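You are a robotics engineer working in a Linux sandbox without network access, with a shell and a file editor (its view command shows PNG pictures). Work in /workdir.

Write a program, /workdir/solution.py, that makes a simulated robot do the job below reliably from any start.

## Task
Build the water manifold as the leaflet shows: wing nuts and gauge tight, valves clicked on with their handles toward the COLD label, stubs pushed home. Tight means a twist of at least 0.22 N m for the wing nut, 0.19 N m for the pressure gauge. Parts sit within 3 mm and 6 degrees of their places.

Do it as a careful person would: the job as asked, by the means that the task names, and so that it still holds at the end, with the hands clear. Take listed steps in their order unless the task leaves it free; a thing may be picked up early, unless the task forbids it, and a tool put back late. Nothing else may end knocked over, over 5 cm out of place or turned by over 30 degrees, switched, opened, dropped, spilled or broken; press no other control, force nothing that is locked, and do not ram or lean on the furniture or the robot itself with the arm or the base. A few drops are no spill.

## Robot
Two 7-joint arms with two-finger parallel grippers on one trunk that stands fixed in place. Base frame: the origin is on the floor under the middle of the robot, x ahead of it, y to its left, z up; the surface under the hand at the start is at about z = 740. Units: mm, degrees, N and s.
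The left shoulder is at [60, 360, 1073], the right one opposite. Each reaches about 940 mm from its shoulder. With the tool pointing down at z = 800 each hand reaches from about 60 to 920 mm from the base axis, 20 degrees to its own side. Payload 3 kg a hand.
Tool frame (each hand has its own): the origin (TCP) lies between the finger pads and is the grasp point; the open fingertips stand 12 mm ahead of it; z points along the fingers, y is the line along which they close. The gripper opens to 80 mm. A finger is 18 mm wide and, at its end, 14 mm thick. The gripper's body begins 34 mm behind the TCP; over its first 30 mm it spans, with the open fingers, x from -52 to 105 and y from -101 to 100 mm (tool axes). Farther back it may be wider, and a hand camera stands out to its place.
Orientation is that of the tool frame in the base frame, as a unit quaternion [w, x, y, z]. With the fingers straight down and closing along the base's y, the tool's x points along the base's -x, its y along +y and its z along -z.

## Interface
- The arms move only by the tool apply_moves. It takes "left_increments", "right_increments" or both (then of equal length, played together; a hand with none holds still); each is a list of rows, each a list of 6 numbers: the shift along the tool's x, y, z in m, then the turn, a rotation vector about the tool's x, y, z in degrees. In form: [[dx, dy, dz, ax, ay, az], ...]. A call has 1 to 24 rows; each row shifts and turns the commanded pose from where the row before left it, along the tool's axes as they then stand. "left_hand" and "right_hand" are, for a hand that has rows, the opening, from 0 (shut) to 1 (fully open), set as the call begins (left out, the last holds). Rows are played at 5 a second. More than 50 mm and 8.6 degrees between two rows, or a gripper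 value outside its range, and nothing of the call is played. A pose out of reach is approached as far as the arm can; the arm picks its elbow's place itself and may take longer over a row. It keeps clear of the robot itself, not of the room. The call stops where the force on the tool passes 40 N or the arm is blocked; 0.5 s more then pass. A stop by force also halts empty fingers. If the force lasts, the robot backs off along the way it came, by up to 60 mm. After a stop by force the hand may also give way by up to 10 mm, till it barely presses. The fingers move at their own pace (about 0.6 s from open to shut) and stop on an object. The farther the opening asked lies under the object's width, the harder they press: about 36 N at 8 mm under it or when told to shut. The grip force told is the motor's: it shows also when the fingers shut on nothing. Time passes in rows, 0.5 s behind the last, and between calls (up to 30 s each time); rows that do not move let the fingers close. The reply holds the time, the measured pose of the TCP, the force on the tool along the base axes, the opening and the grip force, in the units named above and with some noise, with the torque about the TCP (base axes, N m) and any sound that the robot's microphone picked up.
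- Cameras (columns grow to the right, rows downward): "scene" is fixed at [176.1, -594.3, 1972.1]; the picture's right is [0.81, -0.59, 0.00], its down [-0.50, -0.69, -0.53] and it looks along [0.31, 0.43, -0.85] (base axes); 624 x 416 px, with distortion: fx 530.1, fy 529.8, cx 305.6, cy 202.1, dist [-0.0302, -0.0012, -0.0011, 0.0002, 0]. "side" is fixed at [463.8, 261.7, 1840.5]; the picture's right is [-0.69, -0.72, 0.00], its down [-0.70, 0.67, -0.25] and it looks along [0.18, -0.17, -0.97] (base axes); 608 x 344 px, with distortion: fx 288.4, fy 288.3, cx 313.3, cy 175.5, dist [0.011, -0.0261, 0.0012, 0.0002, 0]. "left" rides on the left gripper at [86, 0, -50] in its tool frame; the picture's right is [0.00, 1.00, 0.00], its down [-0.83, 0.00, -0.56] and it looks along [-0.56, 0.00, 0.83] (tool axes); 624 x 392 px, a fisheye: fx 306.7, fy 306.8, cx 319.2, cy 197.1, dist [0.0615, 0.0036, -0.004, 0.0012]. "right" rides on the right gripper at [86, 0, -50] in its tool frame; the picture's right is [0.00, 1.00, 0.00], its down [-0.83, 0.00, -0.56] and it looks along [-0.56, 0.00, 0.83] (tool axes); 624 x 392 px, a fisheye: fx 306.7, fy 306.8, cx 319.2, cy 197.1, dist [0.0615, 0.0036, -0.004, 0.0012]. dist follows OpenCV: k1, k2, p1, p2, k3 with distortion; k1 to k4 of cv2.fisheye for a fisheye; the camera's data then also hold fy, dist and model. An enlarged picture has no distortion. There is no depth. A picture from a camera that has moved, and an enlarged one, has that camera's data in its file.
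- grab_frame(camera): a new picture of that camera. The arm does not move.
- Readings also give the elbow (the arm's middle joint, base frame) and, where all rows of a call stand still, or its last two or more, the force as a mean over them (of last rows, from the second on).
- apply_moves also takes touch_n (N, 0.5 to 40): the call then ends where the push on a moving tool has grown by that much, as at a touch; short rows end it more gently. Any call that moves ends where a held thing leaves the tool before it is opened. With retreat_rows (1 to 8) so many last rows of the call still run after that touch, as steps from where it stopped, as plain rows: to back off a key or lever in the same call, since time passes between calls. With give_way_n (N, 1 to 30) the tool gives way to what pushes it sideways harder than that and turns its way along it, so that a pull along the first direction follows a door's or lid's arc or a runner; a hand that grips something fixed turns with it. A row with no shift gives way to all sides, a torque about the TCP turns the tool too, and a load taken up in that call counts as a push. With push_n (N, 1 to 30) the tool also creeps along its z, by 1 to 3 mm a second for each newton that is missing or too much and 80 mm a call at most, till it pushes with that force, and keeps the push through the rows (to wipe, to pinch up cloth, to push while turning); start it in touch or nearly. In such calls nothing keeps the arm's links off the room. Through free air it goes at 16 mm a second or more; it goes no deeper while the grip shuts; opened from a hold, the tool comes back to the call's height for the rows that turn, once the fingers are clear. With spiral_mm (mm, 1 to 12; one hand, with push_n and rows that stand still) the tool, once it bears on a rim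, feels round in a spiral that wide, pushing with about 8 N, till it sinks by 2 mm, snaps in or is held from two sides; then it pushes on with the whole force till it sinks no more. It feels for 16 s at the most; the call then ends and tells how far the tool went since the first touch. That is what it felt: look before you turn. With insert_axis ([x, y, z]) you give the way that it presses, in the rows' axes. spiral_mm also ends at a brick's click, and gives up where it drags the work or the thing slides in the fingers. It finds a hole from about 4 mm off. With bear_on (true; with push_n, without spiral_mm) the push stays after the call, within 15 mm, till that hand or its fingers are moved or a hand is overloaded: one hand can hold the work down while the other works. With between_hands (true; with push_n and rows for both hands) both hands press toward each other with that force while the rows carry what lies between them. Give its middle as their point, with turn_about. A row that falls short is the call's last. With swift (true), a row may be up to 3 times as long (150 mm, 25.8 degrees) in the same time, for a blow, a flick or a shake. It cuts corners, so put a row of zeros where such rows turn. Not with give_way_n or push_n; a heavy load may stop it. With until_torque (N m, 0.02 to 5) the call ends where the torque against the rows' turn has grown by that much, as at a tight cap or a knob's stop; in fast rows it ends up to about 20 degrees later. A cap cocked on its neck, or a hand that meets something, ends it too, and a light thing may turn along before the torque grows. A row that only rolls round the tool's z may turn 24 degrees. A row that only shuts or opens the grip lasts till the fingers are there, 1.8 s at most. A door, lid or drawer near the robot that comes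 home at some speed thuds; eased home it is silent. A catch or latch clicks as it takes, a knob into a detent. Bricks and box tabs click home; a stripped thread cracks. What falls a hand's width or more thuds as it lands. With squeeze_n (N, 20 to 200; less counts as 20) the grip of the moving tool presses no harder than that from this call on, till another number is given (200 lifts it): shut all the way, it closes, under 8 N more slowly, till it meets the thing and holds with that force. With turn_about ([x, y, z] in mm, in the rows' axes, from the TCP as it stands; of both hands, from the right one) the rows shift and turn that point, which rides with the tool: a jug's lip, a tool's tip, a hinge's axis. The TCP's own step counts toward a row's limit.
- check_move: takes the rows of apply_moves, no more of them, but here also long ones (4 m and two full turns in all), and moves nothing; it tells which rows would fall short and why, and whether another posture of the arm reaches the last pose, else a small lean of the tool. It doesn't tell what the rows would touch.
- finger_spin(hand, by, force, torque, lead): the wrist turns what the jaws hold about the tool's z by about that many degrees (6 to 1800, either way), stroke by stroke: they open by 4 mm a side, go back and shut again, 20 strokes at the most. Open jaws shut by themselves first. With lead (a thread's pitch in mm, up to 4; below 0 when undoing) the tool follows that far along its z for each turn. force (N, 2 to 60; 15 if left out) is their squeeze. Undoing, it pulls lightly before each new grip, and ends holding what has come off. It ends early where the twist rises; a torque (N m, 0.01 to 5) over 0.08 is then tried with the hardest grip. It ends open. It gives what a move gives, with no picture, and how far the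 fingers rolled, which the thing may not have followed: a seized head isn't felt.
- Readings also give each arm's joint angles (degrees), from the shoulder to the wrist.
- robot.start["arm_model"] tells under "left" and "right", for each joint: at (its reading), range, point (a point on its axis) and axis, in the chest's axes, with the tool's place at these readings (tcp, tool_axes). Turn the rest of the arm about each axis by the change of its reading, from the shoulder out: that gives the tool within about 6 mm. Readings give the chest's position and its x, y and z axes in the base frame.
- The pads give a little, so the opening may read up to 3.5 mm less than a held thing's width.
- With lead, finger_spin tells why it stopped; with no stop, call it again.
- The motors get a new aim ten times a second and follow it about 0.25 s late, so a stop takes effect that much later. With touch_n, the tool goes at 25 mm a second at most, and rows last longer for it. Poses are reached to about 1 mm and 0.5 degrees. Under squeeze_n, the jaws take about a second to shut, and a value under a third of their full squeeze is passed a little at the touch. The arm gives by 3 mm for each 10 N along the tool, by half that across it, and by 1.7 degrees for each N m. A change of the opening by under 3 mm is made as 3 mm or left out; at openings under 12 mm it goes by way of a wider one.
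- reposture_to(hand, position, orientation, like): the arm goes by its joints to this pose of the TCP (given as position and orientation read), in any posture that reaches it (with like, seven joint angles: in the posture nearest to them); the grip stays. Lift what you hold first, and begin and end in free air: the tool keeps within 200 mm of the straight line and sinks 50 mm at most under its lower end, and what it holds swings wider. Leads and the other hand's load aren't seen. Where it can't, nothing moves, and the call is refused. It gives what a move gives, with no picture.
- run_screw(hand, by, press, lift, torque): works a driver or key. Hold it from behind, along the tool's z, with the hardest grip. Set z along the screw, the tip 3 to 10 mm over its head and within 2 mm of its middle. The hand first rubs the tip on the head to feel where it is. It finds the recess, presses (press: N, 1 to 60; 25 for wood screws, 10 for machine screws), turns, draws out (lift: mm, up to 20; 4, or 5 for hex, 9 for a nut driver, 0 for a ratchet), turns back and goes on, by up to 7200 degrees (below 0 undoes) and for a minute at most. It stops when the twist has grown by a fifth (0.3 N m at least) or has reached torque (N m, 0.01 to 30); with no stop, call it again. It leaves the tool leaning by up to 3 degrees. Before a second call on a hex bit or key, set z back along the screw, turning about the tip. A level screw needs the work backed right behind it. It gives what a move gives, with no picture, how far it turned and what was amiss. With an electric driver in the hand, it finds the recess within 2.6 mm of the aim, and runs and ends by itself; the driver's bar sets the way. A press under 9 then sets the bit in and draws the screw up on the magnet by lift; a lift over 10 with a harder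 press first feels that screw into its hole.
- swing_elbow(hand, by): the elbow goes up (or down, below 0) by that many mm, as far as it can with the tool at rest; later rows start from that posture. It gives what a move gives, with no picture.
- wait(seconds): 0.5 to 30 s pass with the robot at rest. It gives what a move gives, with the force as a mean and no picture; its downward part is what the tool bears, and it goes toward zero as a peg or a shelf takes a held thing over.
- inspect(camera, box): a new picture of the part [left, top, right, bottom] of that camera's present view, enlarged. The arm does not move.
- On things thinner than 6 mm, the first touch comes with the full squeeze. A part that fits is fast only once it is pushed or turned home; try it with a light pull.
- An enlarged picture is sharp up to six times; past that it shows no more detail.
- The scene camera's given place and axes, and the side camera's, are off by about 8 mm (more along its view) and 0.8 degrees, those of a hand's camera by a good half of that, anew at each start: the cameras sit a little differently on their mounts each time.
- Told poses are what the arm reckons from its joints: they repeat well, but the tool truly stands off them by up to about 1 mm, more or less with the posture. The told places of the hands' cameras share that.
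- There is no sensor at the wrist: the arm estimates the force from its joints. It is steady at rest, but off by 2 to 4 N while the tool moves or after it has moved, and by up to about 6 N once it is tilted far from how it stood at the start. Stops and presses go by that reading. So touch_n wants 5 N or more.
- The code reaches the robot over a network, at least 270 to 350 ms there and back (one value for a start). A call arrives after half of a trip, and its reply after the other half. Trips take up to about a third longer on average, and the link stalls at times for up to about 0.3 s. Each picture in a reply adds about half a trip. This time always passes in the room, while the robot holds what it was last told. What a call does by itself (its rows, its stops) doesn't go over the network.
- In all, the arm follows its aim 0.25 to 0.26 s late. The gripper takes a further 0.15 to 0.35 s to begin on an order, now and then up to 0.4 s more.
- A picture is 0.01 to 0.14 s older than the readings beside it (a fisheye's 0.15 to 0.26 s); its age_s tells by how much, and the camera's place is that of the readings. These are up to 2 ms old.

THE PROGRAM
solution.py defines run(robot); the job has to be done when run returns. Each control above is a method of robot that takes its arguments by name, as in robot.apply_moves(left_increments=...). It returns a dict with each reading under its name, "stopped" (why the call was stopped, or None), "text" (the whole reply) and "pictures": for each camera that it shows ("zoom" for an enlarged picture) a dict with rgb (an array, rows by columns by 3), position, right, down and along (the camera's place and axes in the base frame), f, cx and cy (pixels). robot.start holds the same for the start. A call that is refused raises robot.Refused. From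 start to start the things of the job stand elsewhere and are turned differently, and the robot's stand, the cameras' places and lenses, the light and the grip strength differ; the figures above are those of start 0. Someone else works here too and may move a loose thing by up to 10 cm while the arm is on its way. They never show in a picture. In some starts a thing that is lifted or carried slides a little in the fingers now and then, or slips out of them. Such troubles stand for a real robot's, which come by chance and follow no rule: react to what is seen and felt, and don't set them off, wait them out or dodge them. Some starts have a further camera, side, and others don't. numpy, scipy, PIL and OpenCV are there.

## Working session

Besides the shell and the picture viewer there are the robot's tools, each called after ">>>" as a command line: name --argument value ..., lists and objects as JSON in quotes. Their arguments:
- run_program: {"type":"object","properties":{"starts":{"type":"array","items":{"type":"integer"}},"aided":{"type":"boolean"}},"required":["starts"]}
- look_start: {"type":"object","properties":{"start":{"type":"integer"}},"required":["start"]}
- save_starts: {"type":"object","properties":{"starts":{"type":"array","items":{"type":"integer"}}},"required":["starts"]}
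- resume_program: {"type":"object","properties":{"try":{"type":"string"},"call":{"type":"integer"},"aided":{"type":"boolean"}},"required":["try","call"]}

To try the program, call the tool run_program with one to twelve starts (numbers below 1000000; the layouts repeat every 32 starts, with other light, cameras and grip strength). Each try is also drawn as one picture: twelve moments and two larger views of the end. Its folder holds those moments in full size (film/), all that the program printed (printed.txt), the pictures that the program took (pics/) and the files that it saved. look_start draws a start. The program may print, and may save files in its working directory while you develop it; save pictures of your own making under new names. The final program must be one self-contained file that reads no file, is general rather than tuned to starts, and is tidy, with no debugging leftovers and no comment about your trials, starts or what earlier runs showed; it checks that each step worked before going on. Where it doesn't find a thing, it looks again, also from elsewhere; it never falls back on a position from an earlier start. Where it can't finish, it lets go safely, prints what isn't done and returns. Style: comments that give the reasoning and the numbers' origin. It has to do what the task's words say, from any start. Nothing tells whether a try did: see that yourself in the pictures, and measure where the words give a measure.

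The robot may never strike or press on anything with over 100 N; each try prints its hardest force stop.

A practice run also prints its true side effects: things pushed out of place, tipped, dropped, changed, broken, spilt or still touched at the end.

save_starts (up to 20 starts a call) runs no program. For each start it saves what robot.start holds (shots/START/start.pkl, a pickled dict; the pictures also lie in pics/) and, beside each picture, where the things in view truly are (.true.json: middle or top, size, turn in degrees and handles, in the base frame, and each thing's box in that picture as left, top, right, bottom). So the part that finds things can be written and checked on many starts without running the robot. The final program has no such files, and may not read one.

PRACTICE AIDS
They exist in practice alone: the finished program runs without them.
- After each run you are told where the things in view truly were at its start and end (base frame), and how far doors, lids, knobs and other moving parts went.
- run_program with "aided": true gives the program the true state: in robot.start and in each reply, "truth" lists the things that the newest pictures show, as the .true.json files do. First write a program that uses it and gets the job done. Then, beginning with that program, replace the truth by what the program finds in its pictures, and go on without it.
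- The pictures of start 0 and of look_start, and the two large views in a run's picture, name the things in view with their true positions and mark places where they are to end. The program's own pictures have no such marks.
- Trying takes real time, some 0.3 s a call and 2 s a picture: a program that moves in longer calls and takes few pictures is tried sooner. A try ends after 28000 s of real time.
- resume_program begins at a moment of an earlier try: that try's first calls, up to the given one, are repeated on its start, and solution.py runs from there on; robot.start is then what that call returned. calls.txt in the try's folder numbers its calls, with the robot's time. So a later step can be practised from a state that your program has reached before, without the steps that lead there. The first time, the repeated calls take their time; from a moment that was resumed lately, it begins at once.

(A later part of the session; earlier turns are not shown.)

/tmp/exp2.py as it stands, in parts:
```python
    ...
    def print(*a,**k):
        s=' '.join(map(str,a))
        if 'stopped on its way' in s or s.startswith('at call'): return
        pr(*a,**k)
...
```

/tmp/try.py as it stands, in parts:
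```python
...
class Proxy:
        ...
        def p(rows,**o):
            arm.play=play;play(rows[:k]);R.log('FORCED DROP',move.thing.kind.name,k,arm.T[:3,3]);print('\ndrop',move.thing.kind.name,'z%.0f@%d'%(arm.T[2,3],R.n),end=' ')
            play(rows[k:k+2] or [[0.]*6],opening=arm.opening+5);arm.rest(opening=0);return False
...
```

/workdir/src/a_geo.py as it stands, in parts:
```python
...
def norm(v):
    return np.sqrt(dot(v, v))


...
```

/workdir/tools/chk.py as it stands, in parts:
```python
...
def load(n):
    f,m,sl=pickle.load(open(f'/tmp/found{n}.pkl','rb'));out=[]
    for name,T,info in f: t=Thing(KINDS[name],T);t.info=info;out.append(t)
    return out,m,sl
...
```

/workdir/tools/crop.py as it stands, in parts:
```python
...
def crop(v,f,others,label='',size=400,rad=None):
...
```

>>> run_program --starts '[296,266,256,260,261,263,267,268,270,271]'

```text
start 296: the program ran to its end; ended at 1385 s after 611 calls; force stops 0; side effects: none; picture: runs/044_start296/film.png
truly, at the start (base frame, mm): manifold backboard middle [409.0, 0.0, 775.0], turned 90.0 degrees; cold manifold middle [728.0, 11.0, 761.0], turned -84.0 degrees; pipe stub middle [634.0, -99.0, 793.0], turned -102.0 degrees; pipe stub middle [615.0, -189.0, 793.0], turned -102.0 degrees; pipe stub middle [605.0, -234.0, 793.0], turned -102.0 degrees; hot manifold middle [806.0, 52.0, 761.0], turned -92.0 degrees; pipe stub middle [624.0, -144.0, 793.0], turned -102.0 degrees; pipe stub middle [595.0, -279.0, 793.0], turned -102.0 degrees; clamp strap middle [453.0, -329.0, 748.0], turned 3.0 degrees; clamp strap middle [729.0, -371.0, 748.0], turned 4.0 degrees; shutoff valve middle [380.0, 237.0, 756.0], turned -128.0 degrees; shutoff valve middle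 [690.0, 432.0, 751.0], turned 24.0 degrees; shutoff valve middle [374.0, 423.0, 755.0], turned 147.0 degrees; shutoff valve middle [468.0, 447.0, 757.0], turned 32.0 degrees; shutoff valve middle [617.0, 169.0, 751.0], turned 55.0 degrees; wing nut middle [899.0, -117.0, 749.0], turned -39.0 degrees
truly, at the end (base frame, mm): manifold backboard middle [409.0, 1.0, 775.0], turned 90.0 degrees; cold manifold middle [450.0, 12.0, 785.0], turned 90.0 degrees; pipe stub middle [450.0, -75.0, 873.0], turned -113.0 degrees; pipe stub middle [450.0, -25.0, 873.0], turned -76.0 degrees; pipe stub middle [450.0, 25.0, 873.0], turned -78.0 degrees; hot manifold middle [367.0, 12.0, 785.0], turned 90.0 degrees; pipe stub middle [367.0, -51.0, 873.0], turned -75.0 degrees; pipe stub middle [367.0, 50.0, 873.0], turned -54.0 degrees; clamp strap middle [409.0, -121.0, 789.0], turned 90.0 degrees; clamp strap middle [408.0, 122.0, 789.0], turned 90.0 degrees; shutoff valve middle [456.0, 25.0, 820.0], turned 90.0 degrees; shutoff valve middle [456.0, -25.0, 820.0], turned 91.0 degrees; shutoff valve middle [457.0, -75.0, 820.0], turned 90.0 degrees; shutoff valve middle [373.0, 50.0, 820.0], turned 90.0 degrees; shutoff valve middle [373.0, -50.0, 820.0], turned 90.0 degrees; wing nut middle [408.0, 123.0, 808.0], turned -164.0 degrees

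start 266: the program ran to its end; ended at 2358 s after 961 calls; force stops 0; side effects: none; picture: runs/044_start266/film.png
truly, at the start (base frame, mm): manifold backboard middle [600.0, 0.0, 775.0], turned -90.0 degrees; cold manifold middle [747.0, -12.0, 761.0], turned -91.0 degrees; pipe stub middle [617.0, -221.0, 793.0], turned -71.0 degrees; pipe stub middle [647.0, -308.0, 793.0], turned -71.0 degrees; pipe stub middle [661.0, -352.0, 793.0], turned -71.0 degrees; hot manifold middle [829.0, 5.0, 761.0], turned -100.0 degrees; pipe stub middle [632.0, -264.0, 793.0], turned -71.0 degrees; pipe stub middle [676.0, -395.0, 793.0], turned -71.0 degrees; clamp strap middle [475.0, -46.0, 748.0], turned -4.0 degrees; clamp strap middle [491.0, -412.0, 748.0], turned 70.0 degrees; shutoff valve middle [498.0, 365.0, 753.0], turned -137.0 degrees; shutoff valve middle [574.0, 298.0, 761.0], turned -75.0 degrees; shutoff valve middle [752.0, 362.0, 751.0], turned 55.0 degrees; shutoff valve middle [437.0, 97.0, 751.0], turned -179.0 degrees; shutoff valve middle [476.0, 437.0, 751.0], turned -58.0 degrees; wing nut middle [391.0, -317.0, 749.0], turned 28.0 degrees
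truly, at the end (base frame, mm): manifold backboard middle [574.0, -1.0, 775.0], turned -95.0 degrees; cold manifold middle [532.0, -9.0, 785.0], turned -95.0 degrees; pipe stub middle [540.0, 78.0, 873.0], turned -43.0 degrees; pipe stub middle [536.0, 28.0, 873.0], turned -38.0 degrees; pipe stub middle [530.0, -22.0, 873.0], turned -34.0 degrees; hot manifold middle [615.0, -17.0, 785.0], turned -95.0 degrees; pipe stub middle [621.0, 45.0, 873.0], turned -39.0 degrees; pipe stub middle [612.0, -54.0, 873.0], turned -36.0 degrees; clamp strap middle [563.0, -122.0, 789.0], turned -95.0 degrees; clamp strap middle [586.0, 119.0, 789.0], turned 85.0 degrees; shutoff valve middle [525.0, -21.0, 820.0], turned -96.0 degrees; shutoff valve middle [534.0, 78.0, 820.0], turned -95.0 degrees; shutoff valve middle [530.0, 28.0, 820.0], turned -96.0 degrees; shutoff valve middle [615.0, 46.0, 820.0], turned -95.0 degrees; shutoff valve middle [606.0, -54.0, 820.0], turned -95.0 degrees; wing nut middle [585.0, 120.0, 808.0], turned 178.0 degrees
Setback: the strap at the inlet end does not go in
Setback: the strap at the inlet end does not go in
Setback: the board is not where it was
Setback: the strap at the inlet end does not go in
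Setback: the red valve met something on its way down

start 256: the program ran to its end; ended at 1853 s after 811 calls; force stops 1, the hardest at 40 N; side effects: none; picture: runs/044_start256/film.png
truly, at the start (base frame, mm): manifold backboard middle [674.0, 66.0, 775.0], turned -88.0 degrees; cold manifold middle [543.0, 60.0, 761.0], turned -89.0 degrees; pipe stub middle [791.0, -181.0, 793.0], turned -60.0 degrees; pipe stub middle [837.0, -261.0, 793.0], turned -60.0 degrees; pipe stub middle [860.0, -301.0, 793.0], turned -60.0 degrees; hot manifold middle [826.0, 18.0, 761.0], turned -90.0 degrees; pipe stub middle [814.0, -221.0, 793.0], turned -60.0 degrees; pipe stub middle [883.0, -340.0, 793.0], turned -60.0 degrees; clamp strap middle [710.0, -346.0, 748.0], turned -15.0 degrees; clamp strap middle [621.0, -190.0, 748.0], turned 159.0 degrees; shutoff valve middle [516.0, 479.0, 756.0], turned 155.0 degrees; shutoff valve middle [595.0, 336.0, 760.0], turned -38.0 degrees; shutoff valve middle [587.0, 397.0, 761.0], turned -108.0 degrees; shutoff valve middle [819.0, 250.0, 751.0], turned -90.0 degrees; shutoff valve middle [515.0, 390.0, 751.0], turned 115.0 degrees; wing nut middle [516.0, -286.0, 749.0], turned -37.0 degrees
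truly, at the end (base frame, mm): manifold backboard middle [674.0, 66.0, 775.0], turned -88.0 degrees; cold manifold middle [633.0, 52.0, 785.0], turned -88.0 degrees; pipe stub middle [629.0, 139.0, 873.0], turned -36.0 degrees; pipe stub middle [631.0, 89.0, 873.0], turned -17.0 degrees; pipe stub middle [633.0, 39.0, 873.0], turned -28.0 degrees; hot manifold middle [717.0, 56.0, 785.0], turned -88.0 degrees; pipe stub middle [715.0, 117.0, 873.0], turned -83.0 degrees; pipe stub middle [718.0, 18.0, 873.0], turned -27.0 degrees; clamp strap middle [680.0, -56.0, 789.0], turned 92.0 degrees; clamp strap middle [670.0, 188.0, 789.0], turned -88.0 degrees; shutoff valve middle [628.0, 39.0, 820.0], turned -87.0 degrees; shutoff valve middle [624.0, 139.0, 820.0], turned -87.0 degrees; shutoff valve middle [626.0, 89.0, 820.0], turned -88.0 degrees; shutoff valve middle [709.0, 118.0, 820.0], turned -89.0 degrees; shutoff valve middle [713.0, 18.0, 820.0], turned -88.0 degrees; wing nut middle [669.0, 188.0, 808.0], turned -72.0 degrees
Setback: the left hand was stopped on its way
Setback: the left hand was stopped on its way
Setback: the left hand was stopped on its way
Setback: the left hand was stopped on its way

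start 260: the program ran to its end; ended at 2079 s after 841 calls; force stops 1, the hardest at 40 N; side effects: none; picture: runs/044_start260/film.png
truly, at the start (base frame, mm): manifold backboard middle [600.0, 150.0, 775.0], turned -90.0 degrees; cold manifold middle [789.0, 345.0, 761.0], turned 93.0 degrees; pipe stub middle [653.0, -69.0, 793.0], turned -80.0 degrees; pipe stub middle [669.0, -160.0, 793.0], turned -80.0 degrees; pipe stub middle [677.0, -205.0, 793.0], turned -80.0 degrees; hot manifold middle [839.0, -49.0, 761.0], turned -85.0 degrees; pipe stub middle [661.0, -114.0, 793.0], turned -80.0 degrees; pipe stub middle [685.0, -250.0, 793.0], turned -80.0 degrees; clamp strap middle [387.0, -67.0, 748.0], turned -162.0 degrees; clamp strap middle [673.0, -366.0, 748.0], turned -73.0 degrees; shutoff valve middle [470.0, 634.0, 751.0], turned 123.0 degrees; shutoff valve middle [640.0, 363.0, 751.0], turned -12.0 degrees; shutoff valve middle [844.0, 368.0, 751.0], turned -117.0 degrees; shutoff valve middle [489.0, 493.0, 751.0], turned 148.0 degrees; shutoff valve middle [563.0, 601.0, 753.0], turned 131.0 degrees; wing nut middle [769.0, -74.0, 749.0], turned -26.0 degrees
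truly, at the end (base frame, mm): manifold backboard middle [601.0, 152.0, 775.0], turned -90.0 degrees; cold manifold middle [559.0, 140.0, 785.0], turned -90.0 degrees; pipe stub middle [559.0, 227.0, 873.0], turned -23.0 degrees; pipe stub middle [560.0, 177.0, 873.0], turned -40.0 degrees; pipe stub middle [559.0, 128.0, 873.0], turned -12.0 degrees; hot manifold middle [643.0, 140.0, 785.0], turned -90.0 degrees; pipe stub middle [643.0, 203.0, 873.0], turned -28.0 degrees; pipe stub middle [643.0, 102.0, 873.0], turned -27.0 degrees; clamp strap middle [602.0, 273.0, 789.0], turned -90.0 degrees; clamp strap middle [601.0, 30.0, 789.0], turned -90.0 degrees; shutoff valve middle [554.0, 227.0, 820.0], turned -90.0 degrees; shutoff valve middle [554.0, 177.0, 820.0], turned -91.0 degrees; shutoff valve middle [553.0, 127.0, 820.0], turned -89.0 degrees; shutoff valve middle [637.0, 202.0, 820.0], turned -90.0 degrees; shutoff valve middle [637.0, 102.0, 820.0], turned -90.0 degrees; wing nut middle [601.0, 274.0, 808.0], turned 65.0 degrees
Setback: the right hand was stopped on its way
Setback: the left hand was stopped on its way
Setback: the cold manifold does not sit right
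Setback: the wing nut is not seen in the fingers
Setback: the wing nut has swung in the fingers

start 261: the program ran to its end; ended at 1727 s after 725 calls; force stops 0; side effects: none; picture: runs/044_start261/film.png
truly, at the start (base frame, mm): manifold backboard middle [616.0, -44.0, 775.0], turned -91.0 degrees; cold manifold middle [751.0, -59.0, 761.0], turned -90.0 degrees; pipe stub middle [709.0, -260.0, 793.0], turned -92.0 degrees; pipe stub middle [705.0, -352.0, 793.0], turned -92.0 degrees; pipe stub middle [703.0, -398.0, 793.0], turned -92.0 degrees; hot manifold middle [799.0, 101.0, 761.0], turned -89.0 degrees; pipe stub middle [707.0, -306.0, 793.0], turned -92.0 degrees; pipe stub middle [701.0, -444.0, 793.0], turned -92.0 degrees; clamp strap middle [852.0, -475.0, 748.0], turned -23.0 degrees; clamp strap middle [501.0, -270.0, 748.0], turned 63.0 degrees; shutoff valve middle [651.0, 356.0, 751.0], turned -135.0 degrees; shutoff valve middle [445.0, -12.0, 751.0], turned 113.0 degrees; shutoff valve middle [551.0, 441.0, 751.0], turned 2.0 degrees; shutoff valve middle [472.0, 276.0, 751.0], turned 94.0 degrees; shutoff valve middle [458.0, 42.0, 751.0], turned 93.0 degrees; wing nut middle [591.0, -508.0, 749.0], turned -175.0 degrees
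truly, at the end (base frame, mm): manifold backboard middle [614.0, -44.0, 775.0], turned -91.0 degrees; cold manifold middle [572.0, -54.0, 785.0], turned -91.0 degrees; pipe stub middle [574.0, 33.0, 873.0], turned -62.0 degrees; pipe stub middle [572.0, -17.0, 873.0], turned -59.0 degrees; pipe stub middle [572.0, -68.0, 873.0], turned -56.0 degrees; hot manifold middle [656.0, -57.0, 785.0], turned -91.0 degrees; pipe stub middle [658.0, 5.0, 873.0], turned -66.0 degrees; pipe stub middle [655.0, -96.0, 873.0], turned -57.0 degrees; clamp strap middle [611.0, -166.0, 789.0], turned 88.0 degrees; clamp strap middle [617.0, 78.0, 789.0], turned -92.0 degrees; shutoff valve middle [566.0, -67.0, 820.0], turned -90.0 degrees; shutoff valve middle [567.0, -17.0, 820.0], turned -91.0 degrees; shutoff valve middle [568.0, 33.0, 820.0], turned -93.0 degrees; shutoff valve middle [652.0, 5.0, 820.0], turned -92.0 degrees; shutoff valve middle [649.0, -95.0, 820.0], turned -92.0 degrees; wing nut middle [611.0, -166.0, 808.0], turned 133.0 degrees
Setback: the cold manifold does not sit right
Setback: the left hand was stopped on its way
Setback: the left hand was stopped on its way
Setback: the left hand was stopped on its way

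start 263: the program ran to its end; ended at 1686 s after 738 calls; force stops 0; side effects: none; picture: runs/044_start263/film.png
truly, at the start (base frame, mm): manifold backboard middle [485.0, 90.0, 775.0], turned -169.0 degrees; cold manifold middle [733.0, 110.0, 761.0], turned -89.0 degrees; pipe stub middle [694.0, -118.0, 793.0], turned -88.0 degrees; pipe stub middle [696.0, -210.0, 793.0], turned -88.0 degrees; pipe stub middle [698.0, -256.0, 793.0], turned -88.0 degrees; hot manifold middle [810.0, 104.0, 761.0], turned -87.0 degrees; pipe stub middle [695.0, -164.0, 793.0], turned -88.0 degrees; pipe stub middle [699.0, -302.0, 793.0], turned -88.0 degrees; clamp strap middle [584.0, -235.0, 748.0], turned -32.0 degrees; clamp strap middle [929.0, -207.0, 748.0], turned -86.0 degrees; shutoff valve middle [764.0, 336.0, 751.0], turned -45.0 degrees; shutoff valve middle [492.0, 518.0, 753.0], turned -157.0 degrees; shutoff valve middle [558.0, 554.0, 753.0], turned 117.0 degrees; shutoff valve middle [483.0, 467.0, 751.0], turned 11.0 degrees; shutoff valve middle [449.0, 312.0, 751.0], turned 167.0 degrees; wing nut middle [572.0, -63.0, 749.0], turned 27.0 degrees
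truly, at the end (base frame, mm): manifold backboard middle [485.0, 90.0, 775.0], turned -169.0 degrees; cold manifold middle [465.0, 129.0, 785.0], turned -169.0 degrees; pipe stub middle [551.0, 145.0, 873.0], turned -70.0 degrees; pipe stub middle [501.0, 135.0, 873.0], turned -62.0 degrees; pipe stub middle [453.0, 125.0, 873.0], turned -70.0 degrees; hot manifold middle [481.0, 46.0, 785.0], turned -169.0 degrees; pipe stub middle [543.0, 58.0, 873.0], turned -70.0 degrees; pipe stub middle [444.0, 38.0, 873.0], turned -43.0 degrees; clamp strap middle [605.0, 113.0, 789.0], turned 11.0 degrees; clamp strap middle [366.0, 67.0, 789.0], turned 11.0 degrees; shutoff valve middle [549.0, 151.0, 820.0], turned -168.0 degrees; shutoff valve middle [500.0, 141.0, 820.0], turned -169.0 degrees; shutoff valve middle [451.0, 132.0, 820.0], turned -169.0 degrees; shutoff valve middle [443.0, 44.0, 820.0], turned -168.0 degrees; shutoff valve middle [541.0, 64.0, 820.0], turned -168.0 degrees; wing nut middle [365.0, 66.0, 808.0], turned 164.0 degrees
Setback: the step does not come to an end

start 267: the program ran to its end; ended at 1492 s after 640 calls; force stops 0; side effects: none; picture: runs/044_start267/film.png
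truly, at the start (base frame, mm): manifold backboard middle [483.0, -98.0, 775.0], turned 154.0 degrees; cold manifold middle [732.0, -112.0, 761.0], turned -93.0 degrees; pipe stub middle [661.0, -286.0, 793.0], turned -92.0 degrees; pipe stub middle [657.0, -378.0, 793.0], turned -92.0 degrees; pipe stub middle [656.0, -424.0, 793.0], turned -92.0 degrees; hot manifold middle [803.0, -84.0, 761.0], turned -96.0 degrees; pipe stub middle [659.0, -332.0, 793.0], turned -92.0 degrees; pipe stub middle [654.0, -470.0, 793.0], turned -92.0 degrees; clamp strap middle [799.0, -322.0, 748.0], turned -12.0 degrees; clamp strap middle [392.0, -408.0, 748.0], turned 79.0 degrees; shutoff valve middle [464.0, 335.0, 751.0], turned -154.0 degrees; shutoff valve middle [473.0, 244.0, 757.0], turned -124.0 degrees; shutoff valve middle [445.0, 126.0, 751.0], turned 23.0 degrees; shutoff valve middle [626.0, 292.0, 751.0], turned 13.0 degrees; shutoff valve middle [541.0, 147.0, 761.0], turned -114.0 degrees; wing nut middle [686.0, -577.0, 749.0], turned -180.0 degrees
truly, at the end (base frame, mm): manifold backboard middle [483.0, -96.0, 775.0], turned 153.0 degrees; cold manifold middle [490.0, -52.0, 785.0], turned 153.0 degrees; pipe stub middle [568.0, -92.0, 873.0], turned -75.0 degrees; pipe stub middle [523.0, -69.0, 873.0], turned -35.0 degrees; pipe stub middle [480.0, -47.0, 873.0], turned -46.0 degrees; hot manifold middle [453.0, -127.0, 785.0], turned 153.0 degrees; pipe stub middle [508.0, -155.0, 873.0], turned -66.0 degrees; pipe stub middle [419.0, -111.0, 873.0], turned -42.0 degrees; clamp strap middle [592.0, -150.0, 789.0], turned -27.0 degrees; clamp strap middle [374.0, -41.0, 789.0], turned 154.0 degrees; shutoff valve middle [482.0, -41.0, 820.0],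 turned 154.0 degrees; shutoff valve middle [526.0, -64.0, 820.0], turned 153.0 degrees; shutoff valve middle [571.0, -86.0, 820.0], turned 154.0 degrees; shutoff valve middle [421.0, -105.0, 820.0], turned 154.0 degrees; shutoff valve middle [511.0, -150.0, 820.0], turned 153.0 degrees; wing nut middle [373.0, -41.0, 808.0], turned -121.0 degrees

start 268: the program ran to its end; ended at 1252 s after 531 calls; force stops 0; side effects: none; picture: runs/044_start268/film.png
truly, at the start (base frame, mm): manifold backboard middle [661.0, 11.0, 775.0], turned -93.0 degrees; cold manifold middle [789.0, 5.0, 761.0], turned -91.0 degrees; pipe stub middle [812.0, -242.0, 793.0], turned -86.0 degrees; pipe stub middle [818.0, -334.0, 793.0], turned -86.0 degrees; pipe stub middle [821.0, -380.0, 793.0], turned -86.0 degrees; hot manifold middle [851.0, 10.0, 761.0], turned -92.0 degrees; pipe stub middle [815.0, -288.0, 793.0], turned -86.0 degrees; pipe stub middle [824.0, -426.0, 793.0], turned -86.0 degrees; clamp strap middle [632.0, -251.0, 748.0], turned -95.0 degrees; clamp strap middle [687.0, -509.0, 748.0], turned 109.0 degrees; shutoff valve middle [819.0, 276.0, 751.0], turned 163.0 degrees; shutoff valve middle [482.0, 161.0, 751.0], turned -166.0 degrees; shutoff valve middle [583.0, 480.0, 751.0], turned 163.0 degrees; shutoff valve middle [590.0, 281.0, 761.0], turned 95.0 degrees; shutoff valve middle [519.0, 71.0, 751.0], turned 69.0 degrees; wing nut middle [548.0, -330.0, 749.0], turned 97.0 degrees
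truly, at the end (base frame, mm): manifold backboard middle [661.0, 10.0, 775.0], turned -93.0 degrees; cold manifold middle [618.0, 0.0, 785.0], turned -93.0 degrees; pipe stub middle [623.0, 87.0, 873.0], turned -57.0 degrees; pipe stub middle [620.0, 37.0, 873.0], turned -50.0 degrees; pipe stub middle [617.0, -13.0, 873.0], turned -62.0 degrees; hot manifold middle [703.0, -3.0, 785.0], turned -93.0 degrees; pipe stub middle [706.0, 58.0, 873.0], turned -65.0 degrees; pipe stub middle [701.0, -42.0, 873.0], turned -53.0 degrees; clamp strap middle [668.0, 132.0, 789.0], turned 87.0 degrees; clamp strap middle [655.0, -111.0, 789.0], turned 88.0 degrees; shutoff valve middle [612.0, -13.0, 820.0], turned -95.0 degrees; shutoff valve middle [617.0, 87.0, 820.0], turned -92.0 degrees; shutoff valve middle [614.0, 37.0, 820.0], turned -93.0 degrees; shutoff valve middle [700.0, 59.0, 820.0], turned -93.0 degrees; shutoff valve middle [695.0, -41.0, 820.0], turned -93.0 degrees; wing nut middle [655.0, -111.0, 808.0], turned 136.0 degrees

start 270: the program ran to its end; ended at 1727 s after 747 calls; force stops 0; side effects: none; picture: runs/044_start270/film.png
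truly, at the start (base frame, mm): manifold backboard middle [511.0, -9.0, 775.0], turned 176.0 degrees; cold manifold middle [756.0, -25.0, 761.0], turned -92.0 degrees; pipe stub middle [762.0, -220.0, 793.0], turned -94.0 degrees; pipe stub middle [755.0, -312.0, 793.0], turned -94.0 degrees; pipe stub middle [751.0, -358.0, 793.0], turned -94.0 degrees; hot manifold middle [821.0, -27.0, 761.0], turned -92.0 degrees; pipe stub middle [758.0, -266.0, 793.0], turned -94.0 degrees; pipe stub middle [748.0, -404.0, 793.0], turned -94.0 degrees; clamp strap middle [504.0, -245.0, 748.0], turned -46.0 degrees; clamp strap middle [662.0, -372.0, 748.0], turned -22.0 degrees; shutoff valve middle [455.0, 275.0, 751.0], turned 139.0 degrees; shutoff valve middle [624.0, 244.0, 751.0], turned -32.0 degrees; shutoff valve middle [528.0, 303.0, 761.0], turned 17.0 degrees; shutoff valve middle [801.0, 154.0, 751.0], turned -35.0 degrees; shutoff valve middle [424.0, 171.0, 751.0], turned 16.0 degrees; wing nut middle [600.0, -200.0, 749.0], turned -161.0 degrees
truly, at the end (base frame, mm): manifold backboard middle [510.0, -8.0, 775.0], turned 175.0 degrees; cold manifold middle [502.0, 35.0, 785.0], turned 175.0 degrees; pipe stub middle [589.0, 27.0, 873.0], turned -71.0 degrees; pipe stub middle [539.0, 31.0, 873.0], turned -75.0 degrees; pipe stub middle [490.0, 35.0, 873.0], turned -31.0 degrees; hot manifold middle [496.0, -49.0, 785.0], turned 175.0 degrees; pipe stub middle [558.0, -55.0, 873.0], turned -71.0 degrees; pipe stub middle [458.0, -47.0, 873.0], turned -47.0 degrees; clamp strap middle [633.0, -18.0, 789.0], turned -5.0 degrees; clamp strap middle [390.0, 2.0, 789.0], turned -5.0 degrees; shutoff valve middle [540.0, 38.0, 820.0], turned 175.0 degrees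; shutoff valve middle [490.0, 41.0, 820.0], turned 174.0 degrees; shutoff valve middle [590.0, 33.0, 820.0], turned 176.0 degrees; shutoff valve middle [458.0, -40.0, 820.0], turned 176.0 degrees; shutoff valve middle [558.0, -48.0, 820.0], turned 176.0 degrees; wing nut middle [632.0, -18.0, 808.0], turned 158.0 degrees
Setback: the right hand was stopped on its way
Setback: the strap is not seen in the fingers
Setback: the left hand was stopped on its way
Setback: the left hand was stopped on its way

start 271: the program ran to its end; ended at 1364 s after 560 calls; force stops 0; side effects: none; picture: runs/044_start271/film.png
truly, at the start (base frame, mm): manifold backboard middle [660.0, 28.0, 775.0], turned -91.0 degrees; cold manifold middle [797.0, 134.0, 761.0], turned -95.0 degrees; pipe stub middle [695.0, -206.0, 793.0], turned -90.0 degrees; pipe stub middle [696.0, -298.0, 793.0], turned -90.0 degrees; pipe stub middle [696.0, -344.0, 793.0], turned -90.0 degrees; hot manifold middle [878.0, 149.0, 761.0], turned 82.0 degrees; pipe stub middle [696.0, -252.0, 793.0], turned -90.0 degrees; pipe stub middle [696.0, -390.0, 793.0], turned -90.0 degrees; clamp strap middle [392.0, -336.0, 748.0], turned -103.0 degrees; clamp strap middle [496.0, -6.0, 748.0], turned 153.0 degrees; shutoff valve middle [648.0, 536.0, 751.0], turned 38.0 degrees; shutoff valve middle [601.0, 333.0, 761.0], turned -92.0 degrees; shutoff valve middle [716.0, 457.0, 751.0], turned 103.0 degrees; shutoff valve middle [516.0, 318.0, 751.0], turned 164.0 degrees; shutoff valve middle [500.0, 429.0, 751.0], turned 9.0 degrees; wing nut middle [846.0, -248.0, 749.0], turned -166.0 degrees
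truly, at the end (base frame, mm): manifold backboard middle [660.0, 26.0, 775.0], turned -91.0 degrees; cold manifold middle [618.0, 14.0, 785.0], turned -91.0 degrees; pipe stub middle [620.0, 100.0, 873.0], turned -62.0 degrees; pipe stub middle [619.0, 50.0, 873.0], turned -53.0 degrees; pipe stub middle [618.0, 1.0, 873.0], turned -49.0 degrees; hot manifold middle [702.0, 13.0, 785.0], turned -91.0 degrees; pipe stub middle [702.0, 74.0, 873.0], turned -61.0 degrees; pipe stub middle [701.0, -26.0, 873.0], turned -63.0 degrees; clamp strap middle [658.0, -97.0, 789.0], turned -91.0 degrees; clamp strap middle [661.0, 147.0, 789.0], turned 89.0 degrees; shutoff valve middle [613.0, 51.0, 820.0], turned -89.0 degrees; shutoff valve middle [614.0, 101.0, 820.0], turned -90.0 degrees; shutoff valve middle [612.0, 1.0, 820.0], turned -92.0 degrees; shutoff valve middle [697.0, 75.0, 820.0], turned -90.0 degrees; shutoff valve middle [695.0, -25.0, 820.0], turned -91.0 degrees; wing nut middle [658.0, -96.0, 808.0], turned 130.0 degrees
```

```bash
cd /workdir && cat > /tmp/meas044.py <<'EOF'
import numpy as np
D={296:((409,1,90),[(450,12,90),(367,12,90)],[(450,-75),(450,-25),(450,25),(367,-51),(367,50)],[(409,-121,90),(408,122,90)],[(456,25,90),(456,-25,91),(457,-75,90),(373,50,90),(373,-50,90)],(408,123)),
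266:((574,-1,-95),[(532,-9,-95),(615,-17,-95)],[(540,78),(536,28),(530,-22),(621,45),(612,-54)],[(563,-122,-95),(586,119,85)],[(525,-21,-96),(534,78,-95),(530,28,-96),(615,46,-95),(606,-54,-95)],(585,120)),
256:((674,66,-88),[(633,52,-88),(717,56,-88)],[(629,139),(631,89),(633,39),(715,117),(718,18)],[(680,-56,92),(670,188,-88)],[(628,39,-87),(624,139,-87),(626,89,-88),(709,118,-89),(713,18,-88)],(669,188)),
260:((601,152,-90),[(559,140,-90),(643,140,-90)],[(559,227),(560,177),(559,128),(643,203),(643,102)],[(602,273,-90),(601,30,-90)],[(554,227,-90),(554,177,-91),(553,127,-89),(637,202,-90),(637,102,-90)],(601,274)),
261:((614,-44,-91),[(572,-54,-91),(656,-57,-91)],[(574,33),(572,-17),(572,-68),(658,5),(655,-96)],[(611,-166,88),(617,78,-92)],[(566,-67,-90),(567,-17,-91),(568,33,-93),(652,5,-92),(649,-95,-92)],(611,-166)),
263:((485,90,-169),[(465,129,-169),(481,46,-169)],[(551,145),(501,135),(453,125),(543,58),(444,38)],[(605,113,11),(366,67,11)],[(549,151,-168),(500,141,-169),(451,132,-169),(443,44,-168),(541,64,-168)],(365,66)),
267:((483,-96,153),[(490,-52,153),(453,-127,153)],[(568,-92),(523,-69),(480,-47),(508,-155),(419,-111)],[(592,-150,-27),(374,-41,154)],[(482,-41,154),(526,-64,153),(571,-86,154),(421,-105,154),(511,-150,153)],(373,-41)),
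268:((661,10,-93),[(618,0,-93),(703,-3,-93)],[(623,87),(620,37),(617,-13),(706,58),(701,-42)],[(668,132,87),(655,-111,88)],[(612,-13,-95),(617,87,-92),(614,37,-93),(700,59,-93),(695,-41,-93)],(655,-111)),
270:((510,-8,175),[(502,35,175),(496,-49,175)],[(589,27),(539,31),(490,35),(558,-55),(458,-47)],[(633,-18,-5),(390,2,-5)],[(540,38,175),(490,41,174),(590,33,176),(458,-40,176),(558,-48,176)],(632,-18)),
271:((660,26,-91),[(618,14,-91),(702,13,-91)],[(620,100),(619,50),(618,1),(702,74),(701,-26)],[(658,-97,-91),(661,147,89)],[(613,51,-89),(614,101,-90),(612,1,-92),(697,75,-90),(695,-25,-91)],(658,-96))}
ports=np.array([(-75,-42),(-25,-42),(25,-42),(-50,42),(50,42)],float);studs=np.array([(122,0),(-122,0)],float)
for s,(b,man,stubs,straps,valves,nut) in D.items():
    a=np.radians(b[2]);R=np.array([[np.cos(a),np.sin(a)],[-np.sin(a),np.cos(a)]]);loc=lambda p:R@(np.array(p[:2])-b[:2])
    near=lambda p,P:np.linalg.norm(P-loc(p),axis=1).min()
    mm=[np.linalg.norm(loc(man[0])-(12,-42)),np.linalg.norm(loc(man[1])-(12,42))]+[near(p,ports) for p in stubs]+[near(p,studs) for p in straps+[nut]]+[near(p,ports-(0,6)) for p in valves]
    deg=[abs((p[2]-b[2]+180)%360-180) for p in man+valves]+[abs((p[2]-b[2]+90)%180-90) for p in straps]
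    print(s,'worst %.1f mm %d deg'%(max(mm),max(deg)))
EOF
python3 /tmp/meas044.py; python3 -c "
from PIL import Image, ImageDraw
import glob
ss=[296,266,256,260,261,263,267,268,270,271]
W=Image.new('RGB',(5*400,4*400))
for i,s in enumerate(ss):
    f=sorted(glob.glob(f'runs/044_start{s}/film/*'))[-1]
    im=Image.open(f).convert('RGB').crop((170,50,470,350)).resize((400,400),Image.LANCZOS)
    ImageDraw.Draw(im).text((4,4),str(s),fill=(255,255,0))
    W.paste(im,((i%5)*400,(i//5)*800))
    im=Image.open(sorted(glob.glob(f'runs/044_start{s}/pics/*_zoom.png'))[-1]).convert('RGB');im.thumbnail((400,400),Image.LANCZOS)
    W.paste(im,((i%5)*400,(i//5)*800+400))
W.save('/tmp/ends044.png')
"
```

```text
296 worst 2.0 mm 1 deg
266 worst 2.1 mm 1 deg
256 worst 1.7 mm 1 deg
260 worst 1.4 mm 1 deg
261 worst 1.5 mm 2 deg
263 worst 1.6 mm 1 deg
267 worst 1.8 mm 1 deg
268 worst 1.4 mm 2 deg
270 worst 2.1 mm 1 deg
271 worst 1.9 mm 2 deg
```

View /tmp/ends044.png

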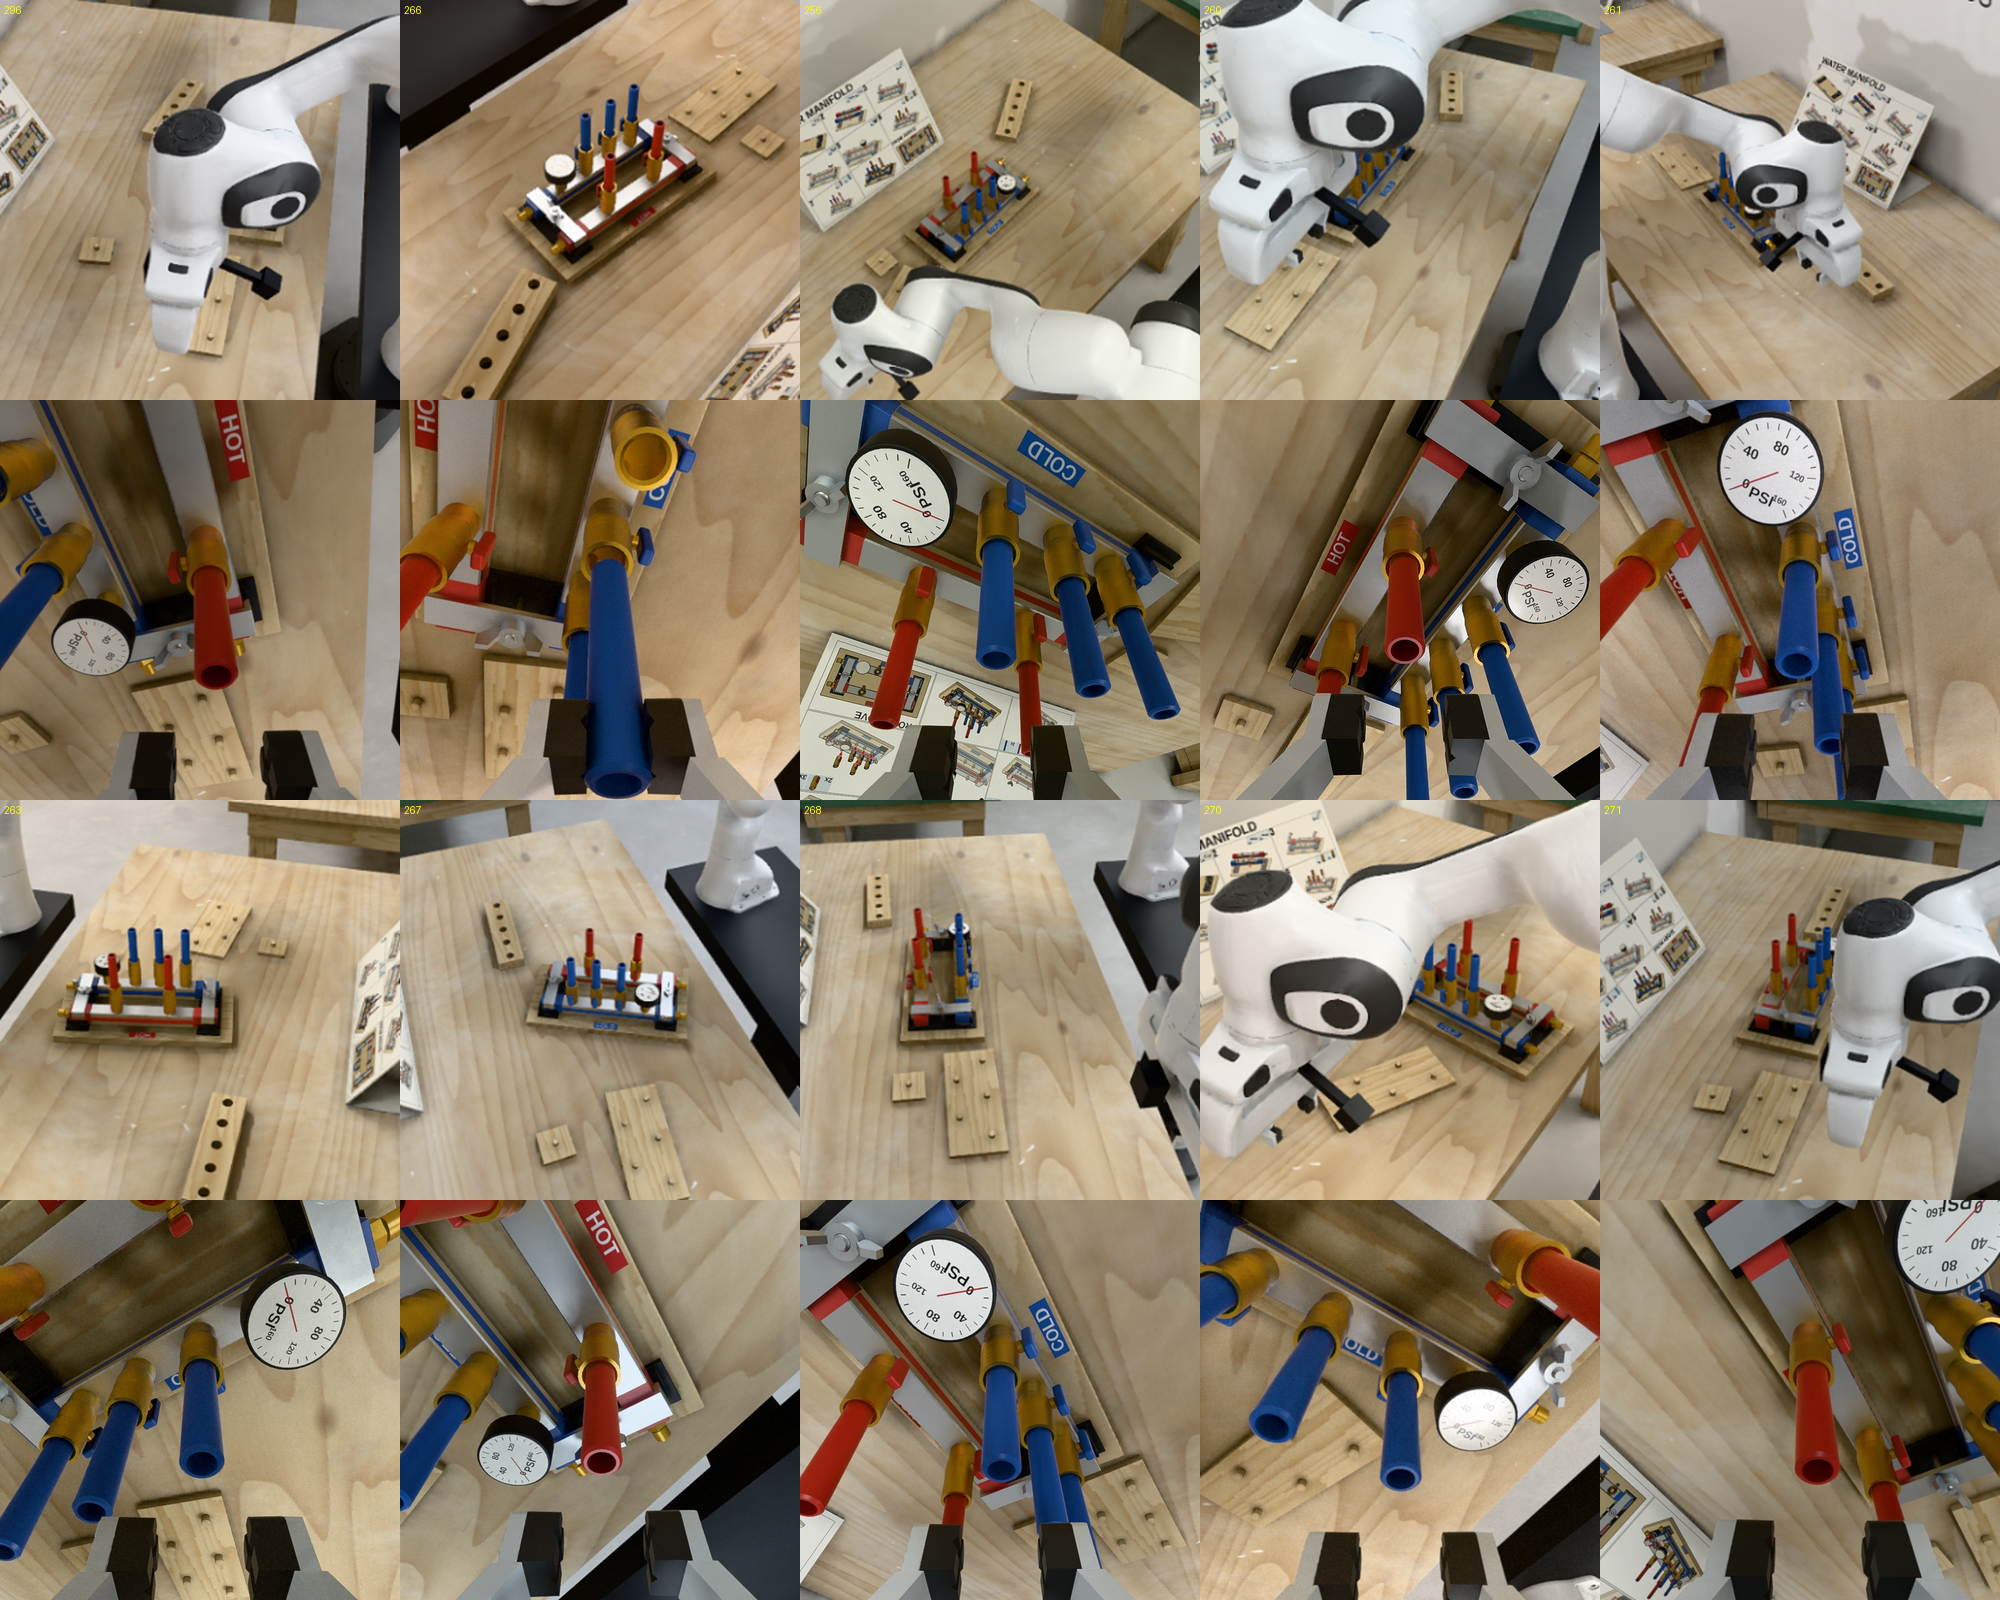

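```bash
cd /workdir && head -5 runs/044_start266/calls.txt; ls runs/044_start266/film; python3 - <<'EOF'
from PIL import Image, ImageDraw
import glob,re
fs=sorted(glob.glob('/workdir/runs/044_start266/pics/*_zoom.png'),key=lambda f:int(re.findall(r'(\d+)_zoom',f)[0]))
print(len(fs),[re.findall(r'(\d+)_zoom',f)[0] for f in fs[:140]])
sel=fs[20:110]
W=Image.new('RGB',(15*133,6*133))
for i,f in enumerate(sel):
    im=Image.open(f).convert('RGB');im.thumbnail((133,133))
    ImageDraw.Draw(im).text((2,2),f.split('/')[-1][:3],fill=(255,255,0))
    W.paste(im,((i%15)*133,(i//15)*133))
W.save('/tmp/s266.png')
EOF
```

```text
1 1.1 s apply_moves
2 2.3 s apply_moves
3 5.3 s apply_moves
4 8.5 s apply_moves
5 8.8 s inspect
00_0s.png
01_87s.png
02_129s.png
03_207s.png
04_353s.png
05_570s.png
06_789s.png
07_1081s.png
08_1335s.png
09_1644s.png
10_1931s.png
11_2358s.png
241 ['006', '009', '011', '014', '016', '021', '024', '026', '029', '031', '034', '039', '040', '043', '048', '051', '056', '057', '060', '065', '067', '072', '073', '076', '080', '087', '096', '101', '105', '107', '109', '112', '114', '117', '120', '122', '124', '127', '132', '137', '142', '147', '148', '150', '156', '161', '175', '179', '182', '184', '186', '188', '191', '194', '196', '198', '200', '202', '206', '210', '211', '213', '219', '225', '238', '242', '246', '248', '250', '252', '254', '258', '260', '263', '265', '267', '272', '276', '277', '279', '285', '294', '297', '301', '303', '305', '307', '309', '313', '315', '317', '319', '322', '325', '330', '331', '333', '338', '343', '355', '360', '363', '365', '367', '369', '371', '375', '377', '379', '381', '383', '385', '391', '392', '394', '399', '401', '480', '482', '486', '491', '496', '497', '499', '503', '505', '581', '585', '589', '595', '599', '600', '602',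 '607', '611', '653', '659', '663', '668', '672']
```

View /tmp/s266.png

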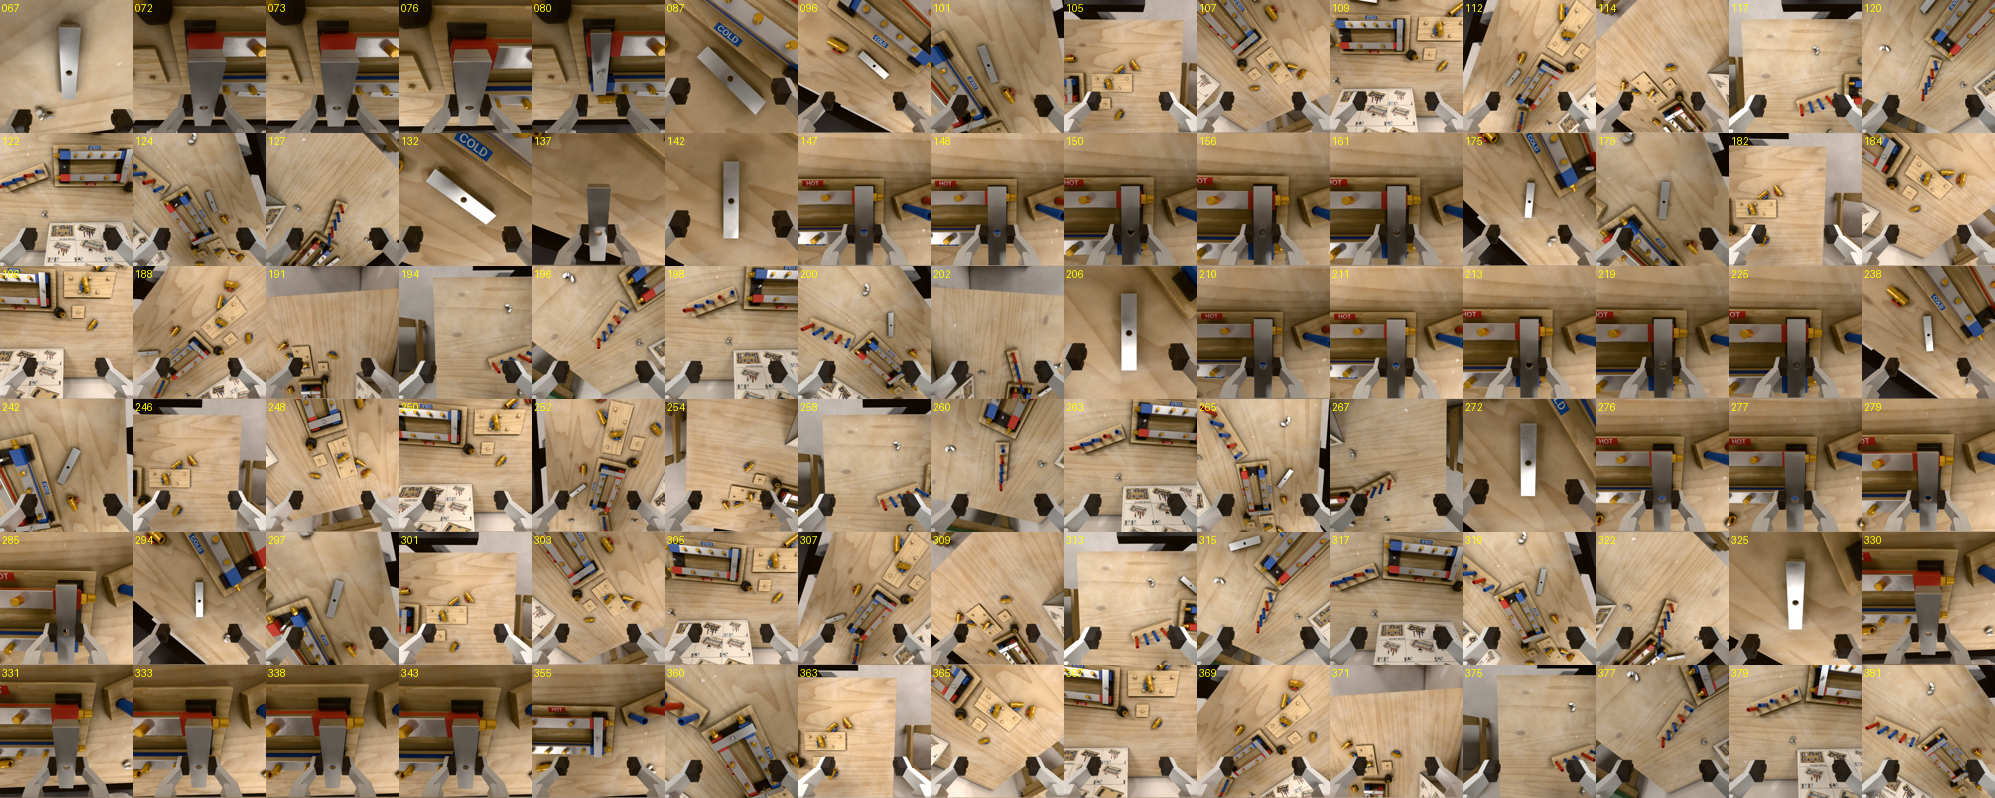

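```bash
cd /workdir && python3 - <<'EOF'
from PIL import Image, ImageDraw
sel=['150','156','161','213','219','225','279','285','333','338','343','355']
W=Image.new('RGB',(4*480,3*480))
for i,n in enumerate(sel):
    im=Image.open(f'/workdir/runs/044_start266/pics/{n}_zoom.png').convert('RGB').resize((480,480),Image.LANCZOS)
    ImageDraw.Draw(im).text((2,2),n,fill=(255,255,0))
    W.paste(im,((i%4)*480,(i//4)*480))
W.save('/tmp/s266b.png')
EOF
python3 - <<'EOF'
import json
for n in ['150','156','161','213','219','225','279','285','333','338','343']:
    d=json.load(open(f'/workdir/runs/044_start266/pics/{n}_zoom.json'));print(n,d.get('position'))
EOF
sed -n 134,152p runs/044_start266/calls.txt | tr '\n' ';'
```

```text
150 [649.1, -123.7, 911.4]
156 [647.9, -121.3, 899.6]
161 [644.0, -122.1, 906.0]
213 [640.8, -118.9, 910.8]
219 [641.2, -119.0, 905.2]
225 [637.6, -119.7, 900.7]
279 [642.9, -124.9, 899.2]
285 [640.5, -125.7, 891.9]
333 [656.2, -132.4, 871.9]
338 [653.2, -132.1, 866.4]
343 [652.7, -131.4, 867.5]
134 370.2 s apply_moves;135 371.6 s apply_moves;136 373.1 s apply_moves;137 374.7 s apply_moves;138 377.2 s apply_moves;139 382.7 s apply_moves;140 384.1 s apply_moves;141 385.9 s apply_moves;142 387.2 s apply_moves;143 389.0 s apply_moves;144 389.2 s inspect;145 394.7 s apply_moves;146 398.5 s apply_moves;147 398.9 s inspect;148 402.9 s apply_moves;149 405.5 s apply_moves;150 405.8 s inspect;151 409.0 s apply_moves;152 409.3 s inspect;
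```

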